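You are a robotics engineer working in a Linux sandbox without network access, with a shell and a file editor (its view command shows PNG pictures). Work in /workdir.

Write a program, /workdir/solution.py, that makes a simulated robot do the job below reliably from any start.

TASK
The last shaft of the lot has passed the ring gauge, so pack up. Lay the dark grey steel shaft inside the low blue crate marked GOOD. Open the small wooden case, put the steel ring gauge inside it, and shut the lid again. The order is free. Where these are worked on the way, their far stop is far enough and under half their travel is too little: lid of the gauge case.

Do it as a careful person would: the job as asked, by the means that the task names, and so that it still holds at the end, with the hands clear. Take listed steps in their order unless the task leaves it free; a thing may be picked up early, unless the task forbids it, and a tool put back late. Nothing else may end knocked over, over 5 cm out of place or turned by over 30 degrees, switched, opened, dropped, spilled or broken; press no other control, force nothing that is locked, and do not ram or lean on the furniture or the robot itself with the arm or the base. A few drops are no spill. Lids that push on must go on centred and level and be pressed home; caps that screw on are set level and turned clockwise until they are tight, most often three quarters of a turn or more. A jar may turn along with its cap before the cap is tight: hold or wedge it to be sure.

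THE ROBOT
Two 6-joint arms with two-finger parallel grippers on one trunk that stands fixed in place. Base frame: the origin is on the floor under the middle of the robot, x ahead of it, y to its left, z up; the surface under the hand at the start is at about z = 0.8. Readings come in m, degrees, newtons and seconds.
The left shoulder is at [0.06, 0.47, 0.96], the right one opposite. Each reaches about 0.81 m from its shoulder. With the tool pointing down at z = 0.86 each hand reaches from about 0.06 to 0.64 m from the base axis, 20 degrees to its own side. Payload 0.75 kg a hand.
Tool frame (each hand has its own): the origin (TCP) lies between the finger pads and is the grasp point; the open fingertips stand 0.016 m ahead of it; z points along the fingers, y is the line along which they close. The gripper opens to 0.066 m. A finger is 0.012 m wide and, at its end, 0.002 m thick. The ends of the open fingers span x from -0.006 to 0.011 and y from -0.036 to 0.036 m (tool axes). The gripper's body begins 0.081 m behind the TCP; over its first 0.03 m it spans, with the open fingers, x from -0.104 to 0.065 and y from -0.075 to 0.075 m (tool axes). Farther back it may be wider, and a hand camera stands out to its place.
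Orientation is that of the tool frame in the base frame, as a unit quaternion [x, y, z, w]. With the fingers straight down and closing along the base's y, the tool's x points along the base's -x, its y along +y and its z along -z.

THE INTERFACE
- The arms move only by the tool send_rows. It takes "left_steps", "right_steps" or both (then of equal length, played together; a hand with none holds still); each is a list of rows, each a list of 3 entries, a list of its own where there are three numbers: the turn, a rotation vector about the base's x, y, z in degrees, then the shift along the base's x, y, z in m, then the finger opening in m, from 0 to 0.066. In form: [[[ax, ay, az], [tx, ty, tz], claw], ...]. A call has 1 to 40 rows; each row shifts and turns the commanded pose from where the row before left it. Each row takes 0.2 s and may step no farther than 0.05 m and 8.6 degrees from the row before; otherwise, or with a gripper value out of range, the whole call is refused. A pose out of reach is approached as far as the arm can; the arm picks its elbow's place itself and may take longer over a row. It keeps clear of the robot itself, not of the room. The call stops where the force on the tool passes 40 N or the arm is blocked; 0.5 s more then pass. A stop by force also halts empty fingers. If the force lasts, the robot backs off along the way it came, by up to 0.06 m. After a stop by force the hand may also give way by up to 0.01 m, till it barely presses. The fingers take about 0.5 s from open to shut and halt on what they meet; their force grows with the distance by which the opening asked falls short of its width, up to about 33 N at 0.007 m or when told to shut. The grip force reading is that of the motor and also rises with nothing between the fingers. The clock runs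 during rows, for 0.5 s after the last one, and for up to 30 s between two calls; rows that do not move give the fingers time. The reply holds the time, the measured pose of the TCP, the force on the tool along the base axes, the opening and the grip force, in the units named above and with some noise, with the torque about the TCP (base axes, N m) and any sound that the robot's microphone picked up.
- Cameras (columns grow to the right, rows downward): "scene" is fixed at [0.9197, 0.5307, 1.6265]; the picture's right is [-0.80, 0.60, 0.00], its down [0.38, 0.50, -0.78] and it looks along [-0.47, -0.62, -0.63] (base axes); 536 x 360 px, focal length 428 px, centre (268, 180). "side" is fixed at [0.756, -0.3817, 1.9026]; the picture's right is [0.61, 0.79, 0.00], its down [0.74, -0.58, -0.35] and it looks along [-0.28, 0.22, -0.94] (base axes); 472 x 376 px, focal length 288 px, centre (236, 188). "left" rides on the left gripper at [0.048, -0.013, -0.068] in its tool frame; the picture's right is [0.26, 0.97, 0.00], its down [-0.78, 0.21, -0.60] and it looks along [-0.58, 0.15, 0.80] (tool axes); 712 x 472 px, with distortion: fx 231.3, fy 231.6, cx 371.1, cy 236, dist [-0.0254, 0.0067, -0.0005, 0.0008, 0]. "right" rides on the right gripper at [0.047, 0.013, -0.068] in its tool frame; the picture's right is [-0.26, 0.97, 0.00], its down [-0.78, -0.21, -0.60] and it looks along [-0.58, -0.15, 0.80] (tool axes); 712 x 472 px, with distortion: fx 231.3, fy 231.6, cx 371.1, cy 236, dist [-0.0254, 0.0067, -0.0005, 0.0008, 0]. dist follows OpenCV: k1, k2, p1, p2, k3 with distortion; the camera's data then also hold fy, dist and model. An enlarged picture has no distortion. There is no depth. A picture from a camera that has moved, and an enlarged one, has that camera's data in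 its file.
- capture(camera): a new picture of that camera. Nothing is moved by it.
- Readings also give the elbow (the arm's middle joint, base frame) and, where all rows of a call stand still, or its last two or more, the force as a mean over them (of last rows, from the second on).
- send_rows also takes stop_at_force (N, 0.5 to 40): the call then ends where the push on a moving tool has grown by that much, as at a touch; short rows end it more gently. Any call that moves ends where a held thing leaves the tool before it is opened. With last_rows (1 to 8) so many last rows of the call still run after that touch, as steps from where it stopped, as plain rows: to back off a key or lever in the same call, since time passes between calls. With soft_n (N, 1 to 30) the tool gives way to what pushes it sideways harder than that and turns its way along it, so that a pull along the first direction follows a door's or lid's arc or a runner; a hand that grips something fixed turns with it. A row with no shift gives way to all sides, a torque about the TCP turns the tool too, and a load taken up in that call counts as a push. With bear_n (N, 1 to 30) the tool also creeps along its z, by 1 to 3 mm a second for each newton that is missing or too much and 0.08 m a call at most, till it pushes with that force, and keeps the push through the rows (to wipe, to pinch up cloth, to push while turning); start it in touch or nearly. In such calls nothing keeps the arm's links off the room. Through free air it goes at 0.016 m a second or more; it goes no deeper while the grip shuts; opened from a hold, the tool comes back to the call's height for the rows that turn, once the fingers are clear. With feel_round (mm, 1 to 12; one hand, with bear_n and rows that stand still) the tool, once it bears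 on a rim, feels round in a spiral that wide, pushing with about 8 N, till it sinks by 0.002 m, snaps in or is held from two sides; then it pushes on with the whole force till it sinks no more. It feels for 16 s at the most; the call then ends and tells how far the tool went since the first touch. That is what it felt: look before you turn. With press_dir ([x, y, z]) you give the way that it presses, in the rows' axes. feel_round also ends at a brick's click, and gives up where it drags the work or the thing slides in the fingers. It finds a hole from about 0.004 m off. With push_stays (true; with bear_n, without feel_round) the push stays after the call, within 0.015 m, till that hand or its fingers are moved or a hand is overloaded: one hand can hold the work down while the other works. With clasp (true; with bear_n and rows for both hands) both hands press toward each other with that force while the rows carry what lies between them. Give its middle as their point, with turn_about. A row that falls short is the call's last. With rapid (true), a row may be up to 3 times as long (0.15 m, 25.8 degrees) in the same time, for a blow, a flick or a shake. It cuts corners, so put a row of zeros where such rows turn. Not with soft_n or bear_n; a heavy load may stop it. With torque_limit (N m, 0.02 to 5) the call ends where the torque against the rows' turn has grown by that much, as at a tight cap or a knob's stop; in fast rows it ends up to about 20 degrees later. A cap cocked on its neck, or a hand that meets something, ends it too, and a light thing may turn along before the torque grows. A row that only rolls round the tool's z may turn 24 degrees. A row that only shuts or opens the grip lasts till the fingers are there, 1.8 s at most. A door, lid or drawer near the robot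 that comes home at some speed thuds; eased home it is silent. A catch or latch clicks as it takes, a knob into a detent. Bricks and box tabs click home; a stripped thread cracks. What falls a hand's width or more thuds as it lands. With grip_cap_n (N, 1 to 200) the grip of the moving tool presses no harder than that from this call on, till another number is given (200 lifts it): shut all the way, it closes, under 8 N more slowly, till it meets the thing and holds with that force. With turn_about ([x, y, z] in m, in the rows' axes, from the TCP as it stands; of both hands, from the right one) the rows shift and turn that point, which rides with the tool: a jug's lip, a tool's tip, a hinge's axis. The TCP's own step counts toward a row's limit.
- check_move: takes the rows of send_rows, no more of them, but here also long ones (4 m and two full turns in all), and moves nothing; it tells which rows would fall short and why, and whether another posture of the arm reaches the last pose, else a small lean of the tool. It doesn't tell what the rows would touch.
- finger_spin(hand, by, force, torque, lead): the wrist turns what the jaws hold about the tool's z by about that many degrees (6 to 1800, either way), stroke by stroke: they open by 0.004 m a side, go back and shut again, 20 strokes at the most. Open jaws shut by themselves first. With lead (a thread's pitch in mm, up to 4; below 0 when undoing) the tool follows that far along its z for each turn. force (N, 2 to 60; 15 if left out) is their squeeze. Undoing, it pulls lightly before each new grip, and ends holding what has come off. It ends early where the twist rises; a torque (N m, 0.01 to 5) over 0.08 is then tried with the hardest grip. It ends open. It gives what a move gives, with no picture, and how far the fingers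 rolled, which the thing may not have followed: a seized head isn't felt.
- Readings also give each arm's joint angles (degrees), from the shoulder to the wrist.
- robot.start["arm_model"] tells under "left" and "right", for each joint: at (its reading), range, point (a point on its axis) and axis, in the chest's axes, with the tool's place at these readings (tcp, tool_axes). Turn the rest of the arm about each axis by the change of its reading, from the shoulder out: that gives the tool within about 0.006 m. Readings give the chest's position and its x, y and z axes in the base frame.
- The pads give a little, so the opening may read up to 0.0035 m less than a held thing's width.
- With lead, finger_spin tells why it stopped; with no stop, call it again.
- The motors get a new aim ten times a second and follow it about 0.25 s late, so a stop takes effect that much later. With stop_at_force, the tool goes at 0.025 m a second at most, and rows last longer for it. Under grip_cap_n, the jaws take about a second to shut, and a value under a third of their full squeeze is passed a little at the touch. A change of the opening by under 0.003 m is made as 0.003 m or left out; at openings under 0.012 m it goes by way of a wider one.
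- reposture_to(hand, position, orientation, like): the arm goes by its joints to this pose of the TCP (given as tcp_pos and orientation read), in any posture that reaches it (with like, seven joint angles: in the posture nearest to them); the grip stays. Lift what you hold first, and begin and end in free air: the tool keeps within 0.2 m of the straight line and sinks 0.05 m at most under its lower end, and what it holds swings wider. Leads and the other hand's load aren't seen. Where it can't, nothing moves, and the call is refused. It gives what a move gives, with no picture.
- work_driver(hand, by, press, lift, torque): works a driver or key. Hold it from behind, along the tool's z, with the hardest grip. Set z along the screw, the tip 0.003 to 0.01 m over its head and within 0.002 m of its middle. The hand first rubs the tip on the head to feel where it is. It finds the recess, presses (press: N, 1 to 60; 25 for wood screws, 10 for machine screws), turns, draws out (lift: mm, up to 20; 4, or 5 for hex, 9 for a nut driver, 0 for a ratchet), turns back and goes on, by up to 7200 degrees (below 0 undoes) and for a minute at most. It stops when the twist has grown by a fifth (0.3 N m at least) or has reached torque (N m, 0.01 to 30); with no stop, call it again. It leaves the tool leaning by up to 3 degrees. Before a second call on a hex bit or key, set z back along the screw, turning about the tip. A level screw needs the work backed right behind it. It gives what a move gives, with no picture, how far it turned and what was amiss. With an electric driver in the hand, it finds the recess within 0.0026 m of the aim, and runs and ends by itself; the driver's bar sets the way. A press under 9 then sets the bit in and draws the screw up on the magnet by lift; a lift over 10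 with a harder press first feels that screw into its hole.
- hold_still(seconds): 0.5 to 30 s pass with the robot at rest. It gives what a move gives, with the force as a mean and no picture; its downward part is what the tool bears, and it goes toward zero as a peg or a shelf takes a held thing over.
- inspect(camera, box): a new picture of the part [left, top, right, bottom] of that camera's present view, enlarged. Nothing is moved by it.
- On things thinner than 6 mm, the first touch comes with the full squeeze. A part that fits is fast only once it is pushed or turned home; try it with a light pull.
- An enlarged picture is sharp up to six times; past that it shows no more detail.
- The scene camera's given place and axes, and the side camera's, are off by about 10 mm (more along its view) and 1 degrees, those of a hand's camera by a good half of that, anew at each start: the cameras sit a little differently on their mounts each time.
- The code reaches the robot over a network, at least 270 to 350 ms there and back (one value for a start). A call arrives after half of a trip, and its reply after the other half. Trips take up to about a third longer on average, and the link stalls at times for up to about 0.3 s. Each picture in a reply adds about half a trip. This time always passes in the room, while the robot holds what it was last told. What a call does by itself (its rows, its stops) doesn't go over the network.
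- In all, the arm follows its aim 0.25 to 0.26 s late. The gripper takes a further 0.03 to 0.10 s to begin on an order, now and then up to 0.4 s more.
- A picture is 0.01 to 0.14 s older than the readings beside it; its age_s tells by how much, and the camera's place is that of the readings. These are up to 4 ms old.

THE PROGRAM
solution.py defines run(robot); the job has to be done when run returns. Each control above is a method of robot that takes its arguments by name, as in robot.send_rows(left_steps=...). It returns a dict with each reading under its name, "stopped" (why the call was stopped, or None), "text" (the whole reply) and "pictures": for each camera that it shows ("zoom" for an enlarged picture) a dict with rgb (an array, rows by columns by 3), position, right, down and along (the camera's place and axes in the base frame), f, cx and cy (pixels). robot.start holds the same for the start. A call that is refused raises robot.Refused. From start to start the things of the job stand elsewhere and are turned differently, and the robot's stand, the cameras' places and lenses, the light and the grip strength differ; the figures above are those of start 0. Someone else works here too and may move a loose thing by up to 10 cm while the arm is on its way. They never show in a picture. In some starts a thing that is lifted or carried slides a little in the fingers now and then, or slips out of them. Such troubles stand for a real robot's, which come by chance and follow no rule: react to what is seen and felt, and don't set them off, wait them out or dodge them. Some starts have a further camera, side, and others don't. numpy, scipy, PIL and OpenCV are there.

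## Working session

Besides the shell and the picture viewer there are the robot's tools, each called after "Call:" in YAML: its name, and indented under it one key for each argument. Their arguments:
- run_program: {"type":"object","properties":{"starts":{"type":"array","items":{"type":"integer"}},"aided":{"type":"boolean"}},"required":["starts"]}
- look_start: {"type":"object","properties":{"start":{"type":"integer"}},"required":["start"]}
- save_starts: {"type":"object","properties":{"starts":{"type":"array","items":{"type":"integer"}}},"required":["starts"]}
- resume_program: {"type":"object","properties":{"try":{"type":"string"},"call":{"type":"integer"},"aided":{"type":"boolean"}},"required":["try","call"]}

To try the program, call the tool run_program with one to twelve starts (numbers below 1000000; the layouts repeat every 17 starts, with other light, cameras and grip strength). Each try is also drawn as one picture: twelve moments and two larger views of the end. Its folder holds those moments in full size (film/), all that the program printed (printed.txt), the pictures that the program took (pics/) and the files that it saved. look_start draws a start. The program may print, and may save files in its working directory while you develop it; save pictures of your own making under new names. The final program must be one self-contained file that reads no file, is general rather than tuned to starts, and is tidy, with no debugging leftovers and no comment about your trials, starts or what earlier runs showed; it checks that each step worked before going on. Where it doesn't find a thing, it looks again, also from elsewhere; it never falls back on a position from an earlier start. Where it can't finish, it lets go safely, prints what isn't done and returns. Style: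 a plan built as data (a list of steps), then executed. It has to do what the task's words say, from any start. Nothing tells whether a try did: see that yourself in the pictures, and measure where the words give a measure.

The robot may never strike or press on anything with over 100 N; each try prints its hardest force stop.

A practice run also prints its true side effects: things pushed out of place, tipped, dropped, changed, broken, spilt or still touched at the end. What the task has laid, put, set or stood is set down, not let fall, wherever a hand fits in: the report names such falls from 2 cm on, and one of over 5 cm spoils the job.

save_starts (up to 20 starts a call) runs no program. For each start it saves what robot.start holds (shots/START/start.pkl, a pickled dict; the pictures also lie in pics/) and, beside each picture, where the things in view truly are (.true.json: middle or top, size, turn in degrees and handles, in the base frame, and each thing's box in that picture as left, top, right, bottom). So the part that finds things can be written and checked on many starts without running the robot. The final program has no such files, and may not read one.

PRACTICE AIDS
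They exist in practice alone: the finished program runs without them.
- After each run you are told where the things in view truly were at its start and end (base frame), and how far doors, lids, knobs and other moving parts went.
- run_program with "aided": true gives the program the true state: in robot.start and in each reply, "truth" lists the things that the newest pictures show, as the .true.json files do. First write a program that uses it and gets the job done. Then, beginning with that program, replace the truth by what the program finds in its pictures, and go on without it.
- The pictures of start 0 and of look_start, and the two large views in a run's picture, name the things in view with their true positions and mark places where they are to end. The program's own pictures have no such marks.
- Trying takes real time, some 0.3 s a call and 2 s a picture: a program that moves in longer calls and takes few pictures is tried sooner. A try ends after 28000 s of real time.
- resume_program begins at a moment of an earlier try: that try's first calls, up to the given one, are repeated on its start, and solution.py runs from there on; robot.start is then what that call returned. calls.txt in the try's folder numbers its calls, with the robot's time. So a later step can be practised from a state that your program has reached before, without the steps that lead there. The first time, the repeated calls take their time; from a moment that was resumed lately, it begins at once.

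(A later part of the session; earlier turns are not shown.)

```bash
cd /workdir; cat dev/p/5_job.py
```

```text
# ---------------------------------------------------------------- what is known of the bench

BENCH_SOLID = (np.eye(4), (-1, -2, 0), (2, 2, BENCH - 0.006))


class Scene:
    """Where the things are, as far as the cameras have shown."""

    def __init__(self):
        self.belief = Belief()
        self.seen = set()       # the pairs of an arm and a thing that its camera has measured
        self.unsettled = set()  # the things that have fallen, or whose lid has been worked

    def __contains__(self, thing):
        return thing in self.belief

    def __getitem__(self, thing):
        """A thing's state; all zeros if it is unknown, and for None, which stands for the bench."""
        return self.belief[thing] if thing in self else np.zeros(6)

    def expect(self, thing, state, belief=None):
        """Note roughly where a thing is."""
        state = np.r_[state[:RISE], max(state[RISE], self.floor(thing, state)), state[TILT]]
        play = np.multiply(thing.play, thing in self.unsettled and (thing is CASE or self.is_propped(thing, state)))
        (belief or self.belief).renew(thing, state, np.r_[0.03, 0.03, 0 if thing is RING else 0.2, play] + 1e-4)

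    def doubt(self, arm):
        """Take the estimate of an arm less on trust."""
        self.belief.loosen(arm.errors[0], 6 * DRIFT)

    def holder_at(self, spot):
        """The crate or the case, if the spot lies within its walls."""
        for holder, (half_size, _) in INSIDES.items():
            if holder in self and (np.abs(local(stance(self[holder]), np.r_[spot[:2], 0])[:2]) < half_size).all():
                return holder
        return None

    def floor(self, thing, spot):
        """How far above the bench a thing rests at this spot."""
        holder = self.holder_at(spot) if thing in (SHAFT, RING) else None
        return INSIDES[holder][1] if holder else 0.0

    def is_propped(self, thing, state):
        """Whether a thing in this state lies on something, instead of flat on the floor under it."""
        return state[RISE] > self.floor(thing, state) + 0.005 or abs(state[TILT]) > 3 * DEG

    def gape(self, thing):
        """How wide the fingers open to take a thing; there is less room in a holder."""
        return GRIPS[thing].release if self.floor(thing, self[thing]) else GRIPS[thing].gape

    def obstacles(self, without=None, lid=None):
        """The boxes to keep clear of, but for one thing's, and with the lid at its own or another angle."""
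        boxes = [BENCH_SOLID]
        for thing in THINGS:
            if thing in self and thing is not without:
                solids = thing.solids(self[thing][LID] if lid is None else lid)
                boxes += [(stance(self[thing]) @ pose, low, high) for pose, low, high in solids]
        return boxes

    def measure(self, arm, view, thing, guess=None):
        """Fit a thing's outline in a hand's view: where it is believed to be, or else near a guess.

        Returns the share of the outline that fits, and the belief that follows from the fit."""
        def corners(values):
            state = values[-7:-1]
            return [placed(stance(state), part) for part in thing.parts(state[LID])]

        def outline(values):
            weights = silhouette(corners(values), (arm.hand(values) @ arm.mount)[:3, 3])
            return weights[:, weights[0] @ np.vstack(thing.parts(0))[:, 2] > thing.skirt]

        def locate(values, weights):
            return local(arm.hand(values) @ arm.mount, weights @ np.vstack(corners(values)))

        belief, keys = self.belief.copy(), (*arm.errors, thing, "bias")
        belief.loosen(arm.errors[0], DRIFT)
        if guess is not None:
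            self.expect(thing, guess, belief)
            if (arm, thing) in self.seen:   # either the thing has moved or the arm's estimate is off
                belief.loosen(arm.errors[0], 6 * DRIFT)
        belief.renew(arm.errors[1], 0, POSTURE_ERROR)
        belief.renew("bias", 0, [1.0])
        values, covariance, share = fit_outline(
            view, view.contrast(thing.colour), outline, locate, belief.marginal(keys), thing.slack)
        belief.absorb(keys, values, covariance)
        camera = arm.hand(values) @ arm.mount
        if thing is CASE:
            share *= view.explained(thing.colour, [local(camera, part) for part in corners(values)])
        elif thing in (SHAFT, RING) and guess is not None:  # the edges of other things can look like theirs
            share *= ramp(view.standing_out(thing, np.linalg.inv(camera) @ stance(values[-7:-1])), 0.2, 0.6)
        self.report = dict(outline=view.project(locate(values, outline(values)[0])))  #DEV
        self.report["so"] = view.standing_out(thing, np.linalg.inv(camera) @ stance(values[-7:-1]))  #DEV
        return share, belief

    def likely_states(self, thing, spot, in_doubt):
        """The states in which a thing may lie at a spot."""
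        postures = [(LID_SHUT, self.floor(thing, spot), 0)]
        if thing in self.unsettled:
            postures = [self[thing][LID:]] + ([*postures, *thing.postures] if in_doubt else [])
        return [np.r_[spot[:2], self[thing][YAW], posture] for posture in postures]

    def guesses(self, view, thing, spot, in_doubt):
        """The states from which to fit a thing that is sought round a spot."""
        if thing in self:
            yield self[thing]
        for like in self.likely_states(thing, spot, in_doubt):
            score, state = search(view, thing, (spot[:2] - 0.15, spot[:2] + 0.15), like)
            if score > 0.3:
                yield state

    def look(self, arm, thing, spot, in_doubt=False):
        """Seek a thing round a spot with a hand's camera and measure it; returns the view, if it is there."""
        view = arm.view()
        fits = [self.measure(arm, view, thing)] if (arm, thing) in self.seen else []
        if not fits or fits[0][0] < 0.85:
            fits += [self.measure(arm, view, thing, guess) for guess in self.guesses(view, thing, spot, in_doubt)]
        if thing is CASE and in_doubt:      # when it is shut, only its tab tells its front from its back
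            fits += [self.measure(arm, view, thing, belief[thing] + (0, 0, np.pi, 0, 0, 0))
                     for share, belief in fits if share > 0.5 and belief[thing][LID] < 10 * DEG]
        best = max((share for share, _ in fits), default=0)
        if best < 0.65:
            return None
        self.belief.adopt(next(belief for share, belief in fits if share > best - 0.04))
        self.seen.add((arm, thing))
        view.camera = arm.hand() @ arm.mount
        if thing is SHAFT: KEEP.append((view.lens, view.camera, view.clear > 0, self[thing], arm.hand()[2, 3], TRUTH.get(NAMES["shaft"], {}).get("centre")))  #DEV
        return view

    def survey(self, views, thing):
        """The states in which the fixed cameras see a thing, the likeliest first."""
        hits = [search(view, thing, thing.area, like)
                for view in views for like in self.likely_states(thing, thing.area[0], in_doubt=True)]
        return [state for score, state in sorted(hits, key=lambda hit: -hit[0]) if score > 0.35]


# ---------------------------------------------------------------- choosing the hand's aims

PITCHES = np.radians([0, 10, -10, 15, 20, -20, 25, 30, 35, 40, 45])
GRASP_HEIGHT = 0.005                        # the middle of the shaft and of the ring
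SAG = 0.22                                  # the slope to which a load may tip between the fingers
RELAY_COST = 3.0                            # of setting a thing down on the way, to take it anew
PINCH = np.array([0.056, 0.0, 0.023])       # where the fingers pinch the tab, in the lid's frame
PINCH_DEPTH = 0.006                         # how far the fingertips reach past that point
STEEP = 62 * DEG                            # beyond this angle the hand turns with the lid
HALTS = np.radians([76, 83, 90])            # where the lid may be let go for a new grip


def cost_of(plan):
    return plan[0]


def choose(arm, options, openings, obstacles, extra=0.0):
    """The cost and the number of the best option; each is a list of aims that the hand has to take."""
    def crowding(aims, points):
        wanted = 0.003 - 0.25 * np.maximum(points[:, 2], -0.1)
        room = (clearance(carried(aims, points), obstacles) / wanted).min((-2, -1))
        return np.where(room > 0.2, 10 * np.maximum(1 - room, 0) ** 2, np.inf)

    points, costs, best = gripper_points(*openings), arm.strain(options).max(1) + extra, (np.inf, 0)
    if costs.min() < np.inf:
        cheapest = np.argsort(costs)[:min(4000, np.isfinite(costs).sum())]
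        at_least = costs[cheapest] + crowding(options[cheapest, :1], points[::7])
        for bound, k in sorted(zip(at_least, cheapest))[:300]:
            if bound < best[0]:
                best = min(best, (costs[k] + crowding(options[k], points), k))
    return best


def choose_grasp(scene, arm, thing, pitch):
    """The cost of taking the shaft or the ring by its middle at this pitch, and the aim in its frame."""
    yaws = (0, np.pi) if thing is SHAFT else np.arange(0, 360, 10) * DEG
    aims = backed(grid([0], [0], [GRASP_HEIGHT], yaws, np.arange(-30, 31, 5) * DEG, [pitch]), -GRASP_HEIGHT)
    options = aims_on(scene[thing], np.stack([aims, backed(aims, 0.04), lifted(aims, 0.06)], 1))
    openings = scene.gape(thing), GRIPS[thing].width[1]
    cost, k = choose(arm, options, openings, scene.obstacles(without=thing), 2 * np.abs(aims[:, 4]) / (5 * DEG))
    return cost, aims[k]


def berths_in_crate(pitch):
    aims = grid(np.arange(-0.06, 0.02, 0.005), np.arange(-0.06, 0.061, 0.01), [CRATE_FLOOR + GRASP_HEIGHT],
                np.arange(-55, 56, 5) * DEG, np.arange(-30, 31, 5) * DEG, [pitch])
    ends = np.abs(aims[:, :2]) + SHAFT_LENGTH / 2 * np.abs([np.cos(aims[:, 3]), np.sin(aims[:, 3])]).T
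    fits = (CRATE_INNER - ends).min(1) > 0.016
    spare = (CRATE_INNER - ends - (0.03, 0)).min(1)     # other shafts lie along an end wall
    extra = 3 * ramp(spare, 0.04, 0.015) ** 2 + 8 * ramp(spare, 0.015, -0.01) + (aims[:, 4] / (25 * DEG)) ** 2
    return aims[fits], extra[fits]


def berths_in_case(pitch):
    aims = grid((0.002, 0.008), (-0.02, 0, 0.02), [CASE_FLOOR + GRASP_HEIGHT], np.arange(0, 360, 15) * DEG,
                np.radians([-10, 0, 10]), pitch + np.radians([-10, 0, 10]))
    return aims, (aims[:, 1] / 0.04) ** 2 + (np.hypot(aims[:, 4], aims[:, 5] - pitch) / (10 * DEG)) ** 2


def berths_on_bench(scene, taker, thing, pitch):
    """Free places from which an arm can take the thing on."""
    aims = grid(np.arange(0.33, 0.46, 0.025), np.arange(-0.3, 0.301, 0.025), [GRASP_HEIGHT],
                np.arange(0, 360, 30) * DEG, [0], [0])
    covered = carried(lifted(aims, BENCH), box_edges(*thing.solids(0)[0][1:], spacing=0.03))
    room = clearance(covered, scene.obstacles(without=thing)[1:]).min(1)
    away = np.linalg.norm(aims[:, :2] - taker.shoulder[:2], axis=1)
    aims[:, 5] = pitch
    return aims, 10 * ramp(room, 0.07, 0.02) + 4 * ramp(away, 0.45, 0.65) + 10 * ramp(covered[..., 0].min(1), 0.3, 0.27)


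def choose_berth(scene, arm, thing, pitch, holder, taker=None):
    """The cost of leaving a thing in a holder, or else on the bench for an arm to take, and the aim there."""
    middles, extra = (berths_in_crate(pitch) if holder is CRATE else
                      berths_in_case(pitch) if holder is CASE else berths_on_bench(scene, taker or arm, thing, pitch))
    aims = backed(middles, -GRASP_HEIGHT)
    options = aims_on(scene[holder], np.stack([aims, lifted(aims, 0.03), lifted(aims, 0.06)], 1))
    cost, k = choose(arm, options, [GRIPS[thing].release], scene.obstacles(without=thing), extra)
    return cost, aims[k]


def choose_route(scene, arms, thing, holder):
    """The arm that takes a thing, its pitch, and where it leaves it: in the holder, or on the bench for an arm."""
    @cache
    def berth(arm, pitch, *place):
        return choose_berth(scene, arm, thing, pitch, *place)[0]

    onward, taker = min(((RELAY_COST + (pitch / (25 * DEG)) ** 2 + berth(arm, pitch, holder), arm)
                         for arm, pitch in product(arms, PITCHES)), key=cost_of)
    routes = []
    for arm, pitch in product(arms, PITCHES):
        grasp = choose_grasp(scene, arm, thing, pitch)[0]
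        if grasp < np.inf:
            routes.append((grasp + berth(arm, pitch, holder), arm, pitch, (holder, None)))
            if onward < berth(arm, pitch, holder):
                routes.append((grasp + onward + berth(arm, pitch, None, taker), arm, pitch, (None, taker)))
    cost, *route = min(routes, key=cost_of, default=[np.inf])
    if cost == np.inf:
        raise Trouble(f"the {thing.name} is out of reach")
    print("route %.1f" % cost, route[0].side, round(route[1] / DEG), route[2][0] and route[2][0].name)  #DEV
    return route


def stroke(state, end, attitude, pinch=PINCH):
    """The lid's angles from a state to an end, and the aims in the case's frame that hold its tab there.

    The fingers close on the tab's sides, so that it can turn between them as on a pivot. Where the
    lid stands steep, the pivot's friction would drag the light case along, so the hand turns with
    the lid. A push along the lid would tip the case up, so the hand draws on it a little."""
    start, (yaw, roll, lean) = np.clip(state[LID], LID_SHUT, LID_OPEN), attitude
    angles = np.linspace(start, end, int(abs(end - start) / (13 * DEG)) + 2)
    arc = np.array([placed(swing(angle), pinch) for angle in angles])
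    arc[1:, 2] += 0.0015 * ramp(angles[1:], 30 * DEG, 50 * DEG)
    if end < start:
        arc[1:, 0] += 0.007 * ramp(angles[1:], 80 * DEG, 55 * DEG) * ramp(angles[1:], 5 * DEG, 30 * DEG)
    pitch = (lean + np.maximum(angles - STEEP, 0)) * np.cos(yaw)
    return angles, backed(np.stack(np.broadcast_arrays(*arc.T, yaw, roll, pitch), -1), -PINCH_DEPTH)


def choose_swing(scene, arms, goal):
    """The arm that swings the lid toward a goal, the angle to which it takes it, and its attitude.

    The stroke ends at a halt on the way if the wrist cannot turn with the lid so far in one go."""
    state, obstacles, strokes = scene[CASE], scene.obstacles(lid=LID_SHUT), []
    halts = [halt for halt in HALTS if min(state[LID], goal) + 8 * DEG < halt < max(state[LID], goal) - 8 * DEG]
    attitudes = grid((0, np.pi), np.radians([-10, 0, 10]), np.arange(-70, 41, 3) * DEG)
    for arm, end in product(arms, [goal, *halts]):
        paths = stroke(state, end, attitudes.T[..., None])[1]
        options = aims_on(state, np.concatenate([paths, backed(paths[:, [0, -1]], 0.03)], 1))
        rest = 2 * (end != goal) + abs(max(goal, STEEP) - max(end, STEEP)) / (10 * DEG)
        cost, k = choose(arm, options, [GRIPS[CASE].release], obstacles, rest + (attitudes[:, 1] / (5 * DEG)) ** 2)
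        strokes.append((cost, arm, end, attitudes[k]))
    cost, *choice = min(strokes, key=cost_of)
    print("swing %.1f" % cost, choice[0].side, np.degrees([state[LID], choice[1]]), np.degrees(choice[2]))  #DEV
< truncated lines 269-270 >
... out of reach")
    return choice


def choose_outlook(scene, arm, thing, state):
    """An aim from which the hand's camera sees a thing in this state, if there is one."""
    azimuth = np.arctan2(*(state[:2] - arm.shoulder[:2])[::-1])
    yaws, pitches = azimuth + np.radians([0, -30, 30, -60, 60]), np.arange(0, 60, 4) * DEG
    turns = grid(state[:1], state[1:2], [BENCH], yaws, [0], pitches)
    steps = grid(thing.sight + np.array([0, 0.04]), (-0.02, 0.01, 0.04, 0.07, 0.14, 0.2))
    aims = np.vstack([backed(turns, *step) for step in steps])
    eyes, target = carried(aims, [arm.mount[:3, 3]]), placed(stance(state), thing.height * UP)
    sight_lines = target + np.linspace(0.15, 1, 20)[:, None] * (eyes - target)
    extra = (8 * ramp(clearance(sight_lines, scene.obstacles(without=thing)).min(1), 0.02, 0)
             + 8 * arm.unseen(aims, placed(stance(state), np.vstack(thing.parts(state[LID]))))
             + 20 * np.linalg.norm(eyes[:, 0] - target, axis=1))
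    cost, k = choose(arm, aims[:, None], [OPEN], scene.obstacles(without=arm.load and arm.load.thing), extra)
    return aims[k] if cost < np.inf else None


# ---------------------------------------------------------------- the job

class Job:
    def __init__(self, robot):
        self.robot, self.scene = robot, Scene()
        self.arms = [Arm(robot, side, self.scene.belief) for side in ("left", "right")]
        self.first_views = {name: View(picture, camera_pose(picture))   # of the fixed cameras that there are
                            for name, picture in robot.start["pictures"].items() if name in ("scene", "side")}
        self.destination = None     # of the thing that is being carried: its holder, or who takes it on

    # -------- moving

    def cross(self, arm, goal, within):
        """Go up, across and down, as low as clears everything."""
        arm.unroll()
        start, obstacles = arm.aim(), self.scene.obstacles(without=arm.load and arm.load.thing)
        points = np.vstack([gripper_points(arm.claw)] + ([arm.load.points] if arm.load else []))
        for height in max(start[2], goal[2]) + np.arange(0, 0.25, 0.015):
            above = [lifted(aim, height - aim[2]) for aim in (start, goal)]
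            if clearance(carried(arm.way(*above), points), obstacles).min() > 0.022:
                break
        arm.move(*above, goal, within=within)

    def park(self, arm):
        """Take a hand to its own side, out of the way of the other hand and the fixed cameras."""
        if not arm.parked:
            pitch = arm.load.pitch if arm.load else 0
            self.cross(arm, np.array([0.33, 0.9 * arm.shoulder[1], BENCH + 0.2, 0, 0, pitch]), 0.03)
            arm.parked = True

    def travel(self, arm, goal, within=0.006):
        for other in self.arms:
            if other is not arm:
                self.park(other)
        self.cross(arm, goal, within)

    def lower(self, arm, aim, floor):
        """Go down gently to an aim; if that is near the floor under it, till the hand or its load touches."""
        gap = carried(aim, gripper_points(arm.opening))[:, 2].min() - BENCH - floor
        aim = lifted(aim, max(-gap, 0))
        arm.move(lifted(aim, 0.014), within=(0.004, 0.004, 0.012))
        for depth in (0.004, 0.008, 0.012) if gap < 0.01 else (0,):
            stopped = arm.follow([lifted(aim, -depth)], stop_at_force=15)
            height = arm.aim()[2] - aim[2]
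            if height < 0.007 and (stopped or height > 0.0025 - depth):
                return
        if height > 0.007:
            raise Trouble(f"the {arm.side} hand did not get down")

    # -------- seeing

    def fixed_views(self):
        for arm in self.arms:
            self.park(arm)
        pictures = [self.robot.capture(camera=name)["pictures"][name] for name in self.first_views]
        return [View(picture, camera_pose(picture)) for picture in pictures]

    def spots(self, thing):
        """Where to seek a thing: where it was, where the fixed cameras see it, then all over."""
        if thing in self.scene:
            yield self.scene[thing]
        yield from self.scene.survey(self.fixed_views(), thing)[:2]
        yield from grid(*(np.arange(low + 0.16, high, 0.2) for low, high in zip(*thing.area)), *[[0]] * 4)

    def look_from_aside(self, arm, thing):
        """See a thing from either side as well, which tells its height."""
        here, pose = arm.aim(), stance(self.scene[thing])
        distance = np.linalg.norm(placed(arm.hand(), arm.mount[:3, 3]) - pose[:3, 3])
        step = np.r_[0.15 * distance * pose[:3, 1], 0, 0, 0]
        for aside in (here + step, here - step):
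            if choose(arm, aside[None, None], [arm.claw], self.scene.obstacles())[0] < np.inf:
                arm.move(aside)
                self.scene.look(arm, thing, self.scene[thing])

    def look_at(self, arm, thing, spot):
        """Take a hand to where its camera overlooks a spot; tells whether the thing is seen round there."""
        outlook = choose_outlook(self.scene, arm, thing, spot)
        if outlook is None:
            return False
        self.travel(arm, outlook, 0.02)
        if not arm.load and arm.claw < OPEN:
            arm.grip(OPEN)
        return self.scene.look(arm, thing, spot, in_doubt=True)

    def find(self, thing, arm=None):
        """Seek a thing and measure it, with this arm or the nearest; returns the arm."""
        for spot in self.spots(thing):
            looker = arm or min(self.arms, key=lambda arm: np.linalg.norm(arm.shoulder[:2] - spot[:2]))
            if self.look_at(looker, thing, spot):
                if np.linalg.norm(self.scene[thing][:2] - spot[:2]) > 0.06:     # only a part may have been in view
                    self.look_at(looker, thing, self.scene[thing])
                if self.scene.is_propped(thing, self.scene[thing]):
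                    self.look_from_aside(looker, thing)
                return looker
        raise Missing(f"the {thing.name} was not found")

    def close_in(self, arm, thing, stations):
        """Go from aim to aim in a thing's frame, and measure the thing anew at each."""
        for k, station in enumerate(stations):
            state = self.scene[thing]
            if k == 0:
                self.travel(arm, aims_on(state, station))
            else:
                arm.move(aims_on(state, station))
            if not self.scene.look(arm, thing, state):
                self.scene.doubt(arm)
                raise Trouble(f"the {thing.name} is not where it was")
            moved = difference(stance(self.scene[thing]), stance(state))
            if np.linalg.norm(moved[:3]) > 0.025 or np.linalg.norm(moved[3:]) > 12 * DEG:
                raise Trouble(f"the {thing.name} has been moved")

    # -------- handling

    def pick(self, arm, thing, pitch):
        """Grasp a thing and lift it a little."""
        cost, aim = choose_grasp(self.scene, arm, thing, pitch)
        print("grasp %.1f" % cost, np.degrees(aim[3:]))  #DEV
        if cost == np.inf:
            raise Trouble(f"the {thing.name} is out of reach")
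        arm.grip(self.scene.gape(thing))
        self.close_in(arm, thing, [backed(aim, 0.05), backed(aim, 0.02)])
        state = self.scene[thing]
        self.lower(arm, aims_on(state, aim), self.scene.floor(thing, state))
        arm.grip(0)
        if not arm.holds(thing):
            self.scene.doubt(arm)
            raise Trouble(f"the fingers missed the {thing.name}")
        level = box_edges(*thing.solids(0)[0][1:])
        hanging = level - SAG * np.abs(level[:, :1]) * UP
        arm.load = Load(thing, pitch, local(arm.hand(), placed(stance(state), np.vstack([level, hanging]))))
        self.scene.unsettled.discard(thing)
        arm.move(lifted(arm.aim(), 0.03), within=0.02)

    def put(self, arm, holder=None, taker=None):
        """Set the load down in a holder, or else on the bench for an arm to take."""
        thing = arm.load.thing
        if holder is CASE or (holder and (arm, holder) not in self.scene.seen):
            self.find(holder, arm)
        cost, aim = choose_berth(self.scene, arm, thing, arm.load.pitch, holder, taker)
        print("berth %.1f" % cost, aim[:3] * 1000, np.degrees(aim[3:]))  #DEV
        if cost == np.inf:
            self.destination = (None, None)
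            raise Trouble(f"there is no place within reach for the {thing.name}")
        if holder:
            self.close_in(arm, holder, [lifted(aim, 0.045) if holder is CASE else aim + (-0.16, 0, 0.115, 0, 0, 0)])
        there = aims_on(self.scene[holder], aim)
        self.travel(arm, lifted(there, 0.03), 0.015)
        self.lower(arm, there, self.scene.floor(thing, there))
        self.let_go(arm)

    def let_go(self, arm):
        """Open the fingers, note where their load is, and draw the hand back."""
        load, arm.load, aim = arm.load, None, arm.aim()
        if load:
            self.scene.expect(load.thing, np.r_[carried(aim, load.points).mean(0)[:2], aim[3], 0, 0, 0])
        arm.grip(GRIPS[load.thing].release if load else max(arm.claw, min(arm.opening + 0.02, OPEN)))
        arm.move(lifted(arm.aim(), 0.05), within=0.02)

    # -------- the steps and their checks

    def set_up(self):
        for arm in self.arms:
            self.park(arm)
            arm.calibrate()

    def is_set_up(self):
        return all(arm.field for arm in self.arms)

    def look_around(self):
        views = [*self.fixed_views(), *self.first_views.values()]   # the arms hide other places in each
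        for thing in THINGS:
            for state in self.scene.survey(views, thing)[:1]:
                self.scene.expect(thing, state)
        self.find(CRATE)

    def knows_the_crate(self):
        return any(thing is CRATE for _, thing in self.scene.seen)

    def carrier(self, thing):
        return next((arm for arm in self.arms if arm.load and arm.load.thing is thing), None)

    def transfer(self, thing, holder):
        """Take a thing into its holder, or else to a place from where that can be done."""
        arm = self.carrier(thing)
        if arm is None:
            arm, pitch, self.destination = choose_route(self.scene, self.arms, thing, holder)
            for part in (self.destination[0], thing):
                if part and (arm, part) not in self.scene.seen:
                    self.find(part, arm)
            if STAND in self.scene and (arm, STAND) not in self.scene.seen:
                if np.linalg.norm(self.scene[STAND][:2] - self.scene[thing][:2]) < 0.22:
                    self.scene.look(arm, STAND, self.scene[STAND])
            self.pick(arm, thing, pitch)
        self.put(arm, *self.destination)

    def is_inside(self, thing, holder):
        """Whether a thing lies flat on the floor of a holder."""
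        if self.carrier(thing):
            return False
        arm = self.find(thing)
        if self.scene.holder_at(self.scene[thing]) is holder:
            self.find(holder, arm)
        state = self.scene[thing]
        return self.scene.holder_at(state) is holder and not self.scene.is_propped(thing, state)

    def swing_lid(self, goal):
        """Pinch the tab and lead the lid toward a goal, as far as one stroke goes."""
        arm, end, attitude = choose_swing(self.scene, self.arms, max(goal, 2 * DEG))
        if (arm, CASE) not in self.scene.seen:
            self.find(CASE, arm)
        arm.grip(GRIPS[CASE].gape)
        first = stroke(self.scene[CASE], end, attitude)[1][0]
        self.close_in(arm, CASE, [backed(first, 0.05), backed(first, 0.02)])
        state = self.scene[CASE]
        angles, path = stroke(state, end, attitude)
        arm.move(aims_on(state, path[0]), within=0.0015)
        arm.grip(0, force=5)
        self.scene.unsettled.add(CASE)
        pinch = local(stance(state) @ swing(angles[0]), backed(arm.aim(), PINCH_DEPTH)[:3])
        for angle, aim in zip(angles[1:], aims_on(state, stroke(state, end, attitude, pinch)[1][1:])):
            if not arm.holds(CASE) or arm.follow([aim]):
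                break
            self.scene.expect(CASE, np.r_[state[:LID], angle, 0, 0])
        arm.grip(GRIPS[CASE].release)
        arm.move(backed(arm.aim(), 0.04), within=0.02)

    def lid_is(self, goal):
        self.find(CASE)
        return abs(self.scene[CASE][LID] - goal) < (3.5 if goal == LID_SHUT else 12) * DEG

    def withdraw(self):
        for arm in self.arms:
            self.park(arm)

    def hands_are_clear(self):
        return all(arm.parked for arm in self.arms)

    # -------- trouble

    def recover(self, give_up=False):
        """Get each hand that is at work into free air; giving up, it first sets its load down."""
        self.scene.seen.clear()
        for arm in self.arms:
            if arm.load and not arm.holds(arm.load.thing):
                self.scene.unsettled.add(arm.load.thing)
                self.let_go(arm)
            elif arm.load and give_up:
                self.put(arm)
            elif arm.load:
                arm.move(lifted(arm.aim(), 0.02), within=0.02)
            elif not arm.parked:
                self.let_go(arm)


@dataclass(frozen=True)
class Step:
    words: str
    act: Callable           # does it
    is_done: Callable       # looks whether it is done
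    arguments: tuple = ()
    needs: str = None       # the step without which it makes no sense


PLAN = [
    Step("set up the cameras", Job.set_up, Job.is_set_up),
    Step("look over the bench", Job.look_around, Job.knows_the_crate, needs="set up the cameras"),
    Step("lay the shaft in the crate", Job.transfer, Job.is_inside, (SHAFT, CRATE), needs="look over the bench"),
    Step("open the case", Job.swing_lid, Job.lid_is, (LID_OPEN,), needs="set up the cameras"),
    Step("put the ring gauge in the case", Job.transfer, Job.is_inside, (RING, CASE), needs="open the case"),
    Step("shut the case", Job.swing_lid, Job.lid_is, (LID_SHUT,), needs="open the case"),
    Step("draw the hands back", Job.withdraw, Job.hands_are_clear),
]
TRIES = 8


def execute(job, step):
    """Work at a step till it is seen to be done; tells whether it is."""
    troubles = (Trouble, job.robot.Refused, ValueError, cv2.error)  # the last two: a fit that has gone astray
    for tries_left in range(TRIES, -1, -1):
        try:
            if step.is_done(job, *step.arguments):
                return True
            if tries_left:
                step.act(job, *step.arguments)
        except troubles as trouble:
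            print(f"{step.words}: {trouble}")
            with suppress(*troubles):
                job.recover()
            if isinstance(trouble, Missing):
                break
    with suppress(*troubles):
        job.recover(give_up=True)
    return False


def run(robot):
    job, undone = Job(robot), []
    for step in PLAN:
        print("STEP", step.words)  #DEV
        if step.needs in undone or not execute(job, step):
            undone.append(step.words)
    print("Not done: " + "; ".join(undone) if undone else "All is packed up.")
```

```bash
cd /workdir; cat dev/p/1_geo.py dev/p/2_things.py
```

```text
"""Pack up the inspection bench: the shaft into the GOOD crate, the ring gauge into its case.

Things are found by their colour and measured by fitting their outlines in the hand cameras'
pictures. Each fit also refines an estimate of how far the arm truly is from its readings.
Poses are 4 x 4 matrices in the base frame; lengths are in metres, angles in radians.
"""
from contextlib import suppress
from dataclasses import dataclass
from functools import cache
from itertools import product
from typing import Callable

import cv2
import numpy as np
from scipy.ndimage import gaussian_filter1d, map_coordinates
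from scipy.spatial.transform import Rotation

DEG = np.pi / 180
UP = np.array([0.0, 0.0, 1.0])
BENCH = 0.80                                # height of the bench
WORK_AREA = ((0.12, -0.60), (0.68, 0.55))   # the part of the bench that the hands can reach


class Trouble(Exception):
    """A step did not go as planned."""


class Missing(Trouble):
    """A thing is nowhere to be seen."""


# ---------------------------------------------------------------- geometry

def frame(position=(0, 0, 0), turn=(0, 0, 0)):
    """A pose from a position and a rotation vector or matrix."""
    pose = np.eye(4)
    pose[:3, :3] = turn if np.ndim(turn) == 2 else cv2.Rodrigues(np.array(turn, float))[0]
    pose[:3, 3] = position
    return pose


def placed(pose, points):
    """Points given in a frame, in the frame's parent."""
    return np.asarray(points) @ pose[:3, :3].T + pose[:3, 3]


def local(pose, points):
    """Points given in a frame's parent, in the frame."""
    return (np.asarray(points) - pose[:3, 3]) @ pose[:3, :3]


def shifted(pose, change):
    """The pose shifted by change[:3] and turned about its own origin by change[3:]."""
    return frame(pose[:3, 3] + change[:3], frame(turn=change[3:])[:3, :3] @ pose[:3, :3])


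def difference(goal, pose):
    """The change that takes pose to goal."""
    turn = Rotation.from_matrix(goal[:3, :3] @ pose[:3, :3].T).as_rotvec()
    return np.r_[goal[:3, 3] - pose[:3, 3], turn]


def wrapped(angle, period=2 * np.pi):
    return (angle + period / 2) % period - period / 2


def grid(*axes):
    """All combinations of the given values, one to a row."""
    return np.stack(np.meshgrid(*axes, indexing="ij"), -1).reshape(-1, len(axes)).astype(float)


def box(low, high):
    return grid(*zip(low, high))


def circle(radius, count, height=0.0):
    angle = np.arange(count) * 2 * np.pi / count
    return np.c_[radius * np.cos(angle), radius * np.sin(angle), np.full(count, height)]


def box_edges(low, high, spacing=0.012):
    """Points along the twelve edges of a box."""
    points = []
    for axis in range(3):
        values = list(zip(low, high))
        count = int(np.ceil((high[axis] - low[axis]) / spacing)) + 1
        values[axis] = np.linspace(low[axis], high[axis], count)
        points.append(grid(*values))
    return np.unique(np.vstack(points), axis=0)


def clearance(points, obstacles):
    """The distance of each point from the nearest of some boxes (pose, low, high); < 0 inside."""
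    least = np.ones(points.shape[:-1])
    for pose, low, high in obstacles:
        inner = local(pose, points)
        out = np.maximum(np.array(low) - inner, inner - np.array(high))
        least = np.minimum(least, np.linalg.norm(np.maximum(out, 0), axis=-1) + np.minimum(out.max(-1), 0))
    return least


# ---------------------------------------------------------------- the things on the bench
# A thing's state is (x, y, yaw, lid angle, rise, tilt); the last three are its posture. Its frame
# lies under its middle, raised off the bench by the rise and with its x axis tilted up.

YAW, LID, RISE, TILT = range(2, 6)
SHAFT_LENGTH, SHAFT_RADIUS = 0.25, 0.005
RING_RADIUS, RING_HEIGHT = 0.016, 0.010
CRATE_OUTER, CRATE_INNER = (0.205, 0.150), (0.185, 0.130)   # half sizes
CRATE_FLOOR, CRATE_RIM = 0.014, 0.075
CASE_INNER, CASE_FLOOR = (0.037, 0.062), 0.006
CASE_BODY = ((-0.045, -0.07, 0.0), (0.045, 0.07, 0.02))     # x points from the hinge to the tab
CASE_LID = ((-0.045, -0.07, 0.02), (0.045, 0.07, 0.028))
CASE_TAB = ((0.045, -0.014, 0.022), (0.060, 0.014, 0.0245))
HINGE = np.array([-0.045, 0.0, 0.02])
LID_SHUT, LID_OPEN = 0.0, 104 * DEG
STAND_PLATE = ((-0.08, -0.11, 0.0), (0.08, 0.11, 0.022))
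STAND_BLOCKS = ((-0.06, -0.09, 0.0), (0.065, 0.09, 0.11))
STAND_DIAL = ((-0.05, -0.035, 0.0), (0.065, 0.035, 0.175))


@dataclass(frozen=True, eq=False)
class Thing:
    name: str
    colour: str         # the kind of colour that marks it
    height: float
    marks: Callable     # lid angle -> points that show its colour, and groups of points beside it
    parts: Callable     # lid angle -> the corners of its convex parts
    solids: Callable    # lid angle -> boxes (pose, low, high) to keep clear of
    slack: float        # how far its true outline may be from its parts
    yaws: np.ndarray    # the turns at which it is sought, from where it was
    cell: float         # the spacing at which it is sought
    sight: float        # how far back the hand stands to see all of it
    area: tuple = WORK_AREA
    skirt: float = -1.0         # below this height it mirrors the bench, and its outline is of no use
    play: tuple = (0, 0, 0)     # how unsure its posture is, once it has fallen on something or its lid was worked
    postures: tuple = ()        # those in which it is then sought, besides flat and shut


def stance(state):
    return frame((state[0], state[1], BENCH + state[RISE]), (0, 0, state[YAW])) @ frame(turn=(0, -state[TILT], 0))


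def swing(angle):
    """How the lid's frame lies in the case's when it is open by this angle."""
    return frame(HINGE, (0, -angle, 0)) @ frame(-HINGE)


def sides(half_x, half_y, height):
    """Four rows of points along the sides of a rectangle."""
    xs, ys = np.linspace(-0.85, 0.85, 6) * half_x, np.linspace(-0.85, 0.85, 6) * half_y
    return ([grid([side * half_x], ys, [height]) for side in (-1, 1)]
            + [grid(xs, [side * half_y], [height]) for side in (-1, 1)])


def fixed_boxes(*boxes):
    return lambda _: [(np.eye(4), low, high) for low, high in boxes]


def walls(outer, inner, height):
    (x, y), (inner_x, inner_y) = outer, inner
    return [((-x, -y, 0), (-inner_x, y, height)), ((inner_x, -y, 0), (x, y, height)),
            ((-x, -y, 0), (x, -inner_y, height)), ((-x, inner_y, 0), (x, y, height))]


def shaft_marks(_):
    along = np.linspace(-0.12, 0.12, 17)
    return grid(along, [0], [SHAFT_RADIUS]), [grid(along, [side * 0.013], [0]) for side in (-1, 1)]


def shaft_parts(_):
    ends = [circle(0.0048, 12, side * SHAFT_LENGTH / 2) for side in (-1, 1)]
    return [np.vstack(ends)[:, [2, 0, 1]] + SHAFT_RADIUS * UP]


def ring_marks(_):
    inside = np.vstack([circle(0.009, 8, RING_HEIGHT), circle(0.013, 12, RING_HEIGHT / 2)])
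    return inside, [np.roll(circle(0.024, 24), 3 * k, 0)[:12] for k in range(8)]


def ring_parts(_):
    return [np.vstack([circle(RING_RADIUS, 48, height) for height in (0.0005, 0.0095)])]


def crate_marks(_):
    return np.vstack(sides(0.195, 0.14, CRATE_RIM) + sides(0.195, 0.14, 0.005)), sides(0.225, 0.17, 0)


def crate_parts(_, radius=0.015):
    x, y = np.array(CRATE_OUTER) - radius
    foot = grid((-x, x), (-y, y), [0.002])[:, None] + circle(radius - 0.003, 12)
    rim = grid((-x, x), (-y, y), [CRATE_RIM])[:, None] + circle(radius, 12)
    return [np.reshape([foot, rim], (-1, 3))]


def case_marks(angle):
    inside = np.vstack(sides(0.04, 0.065, 0.002) + [placed(swing(angle), row) for row in sides(0.04, 0.065, 0.028)])
    around = sides(0.056, 0.081, 0)
    return inside, around if angle < 20 * DEG else around[1:2]


def case_parts(angle):
    return [box(*CASE_BODY), placed(swing(angle), box(*CASE_LID)), placed(swing(angle), box(*CASE_TAB))]


def case_solids(angle):
    body = [(np.eye(4), *wall) for wall in walls(CASE_BODY[1][:2], CASE_INNER, CASE_BODY[1][2])]
    return body + [(swing(angle), *CASE_LID), (swing(angle), *CASE_TAB)]


def stand_marks(_):
    return np.vstack(sides(0.072, 0.102, 0.02)), [np.vstack(sides(0.095, 0.125, 0))]


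SHAFT = Thing("shaft", "steel", 2 * SHAFT_RADIUS, shaft_marks, shaft_parts,
              fixed_boxes(((-0.125, -0.005, 0), (0.125, 0.005, 0.01))),
              slack=0.0008, yaws=np.arange(-90, 90, 1.5) * DEG, cell=0.002, sight=0.17,
              play=(0, 0.03, 15 * DEG), postures=((0, CRATE_RIM, 0), (0, 0.05, 20 * DEG), (0, 0.05, -20 * DEG)))
RING = Thing("ring gauge", "steel", RING_HEIGHT, ring_marks, ring_parts,
             fixed_boxes(((-0.015, -0.015, 0), (0.015, 0.015, 0.01))),
             slack=0.0005, yaws=np.zeros(1), cell=0.0015, sight=0.13, skirt=0.009,
             play=(0, 0.008, 0), postures=((0, 0.02, 0),))
CRATE = Thing("crate", "blue", CRATE_RIM, crate_marks, crate_parts,
              fixed_boxes(*walls(CRATE_OUTER, CRATE_INNER, CRATE_RIM)),
              slack=0.003, yaws=np.arange(-45, 46, 3) * DEG, cell=0.005, sight=0.22,
              area=((0.5, -0.7), (1.0, 0.3)))
CASE = Thing("case", "wood", CASE_LID[1][2], case_marks, case_parts, case_solids,
             slack=0.0004, yaws=np.arange(-90, 90, 4) * DEG, cell=0.003, sight=0.16,
             play=(8 * DEG, 0, 0), postures=((LID_OPEN, 0, 0), (75 * DEG, 0, 0), (40 * DEG, 0, 0)))
STAND = Thing("dial stand", "grey", STAND_PLATE[1][2], stand_marks, lambda _: [box(*STAND_PLATE)],
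              fixed_boxes(STAND_PLATE, STAND_BLOCKS, STAND_DIAL),
              slack=0.003, yaws=np.arange(-10, 11, 5) * DEG, cell=0.004, sight=0.2,
              area=((0.5, -0.3), (0.8, 0.4)))
THINGS = (SHAFT, RING, CASE, CRATE, STAND)
INSIDES = {CRATE: (CRATE_INNER, CRATE_FLOOR), CASE: (CASE_INNER, CASE_FLOOR)}
```

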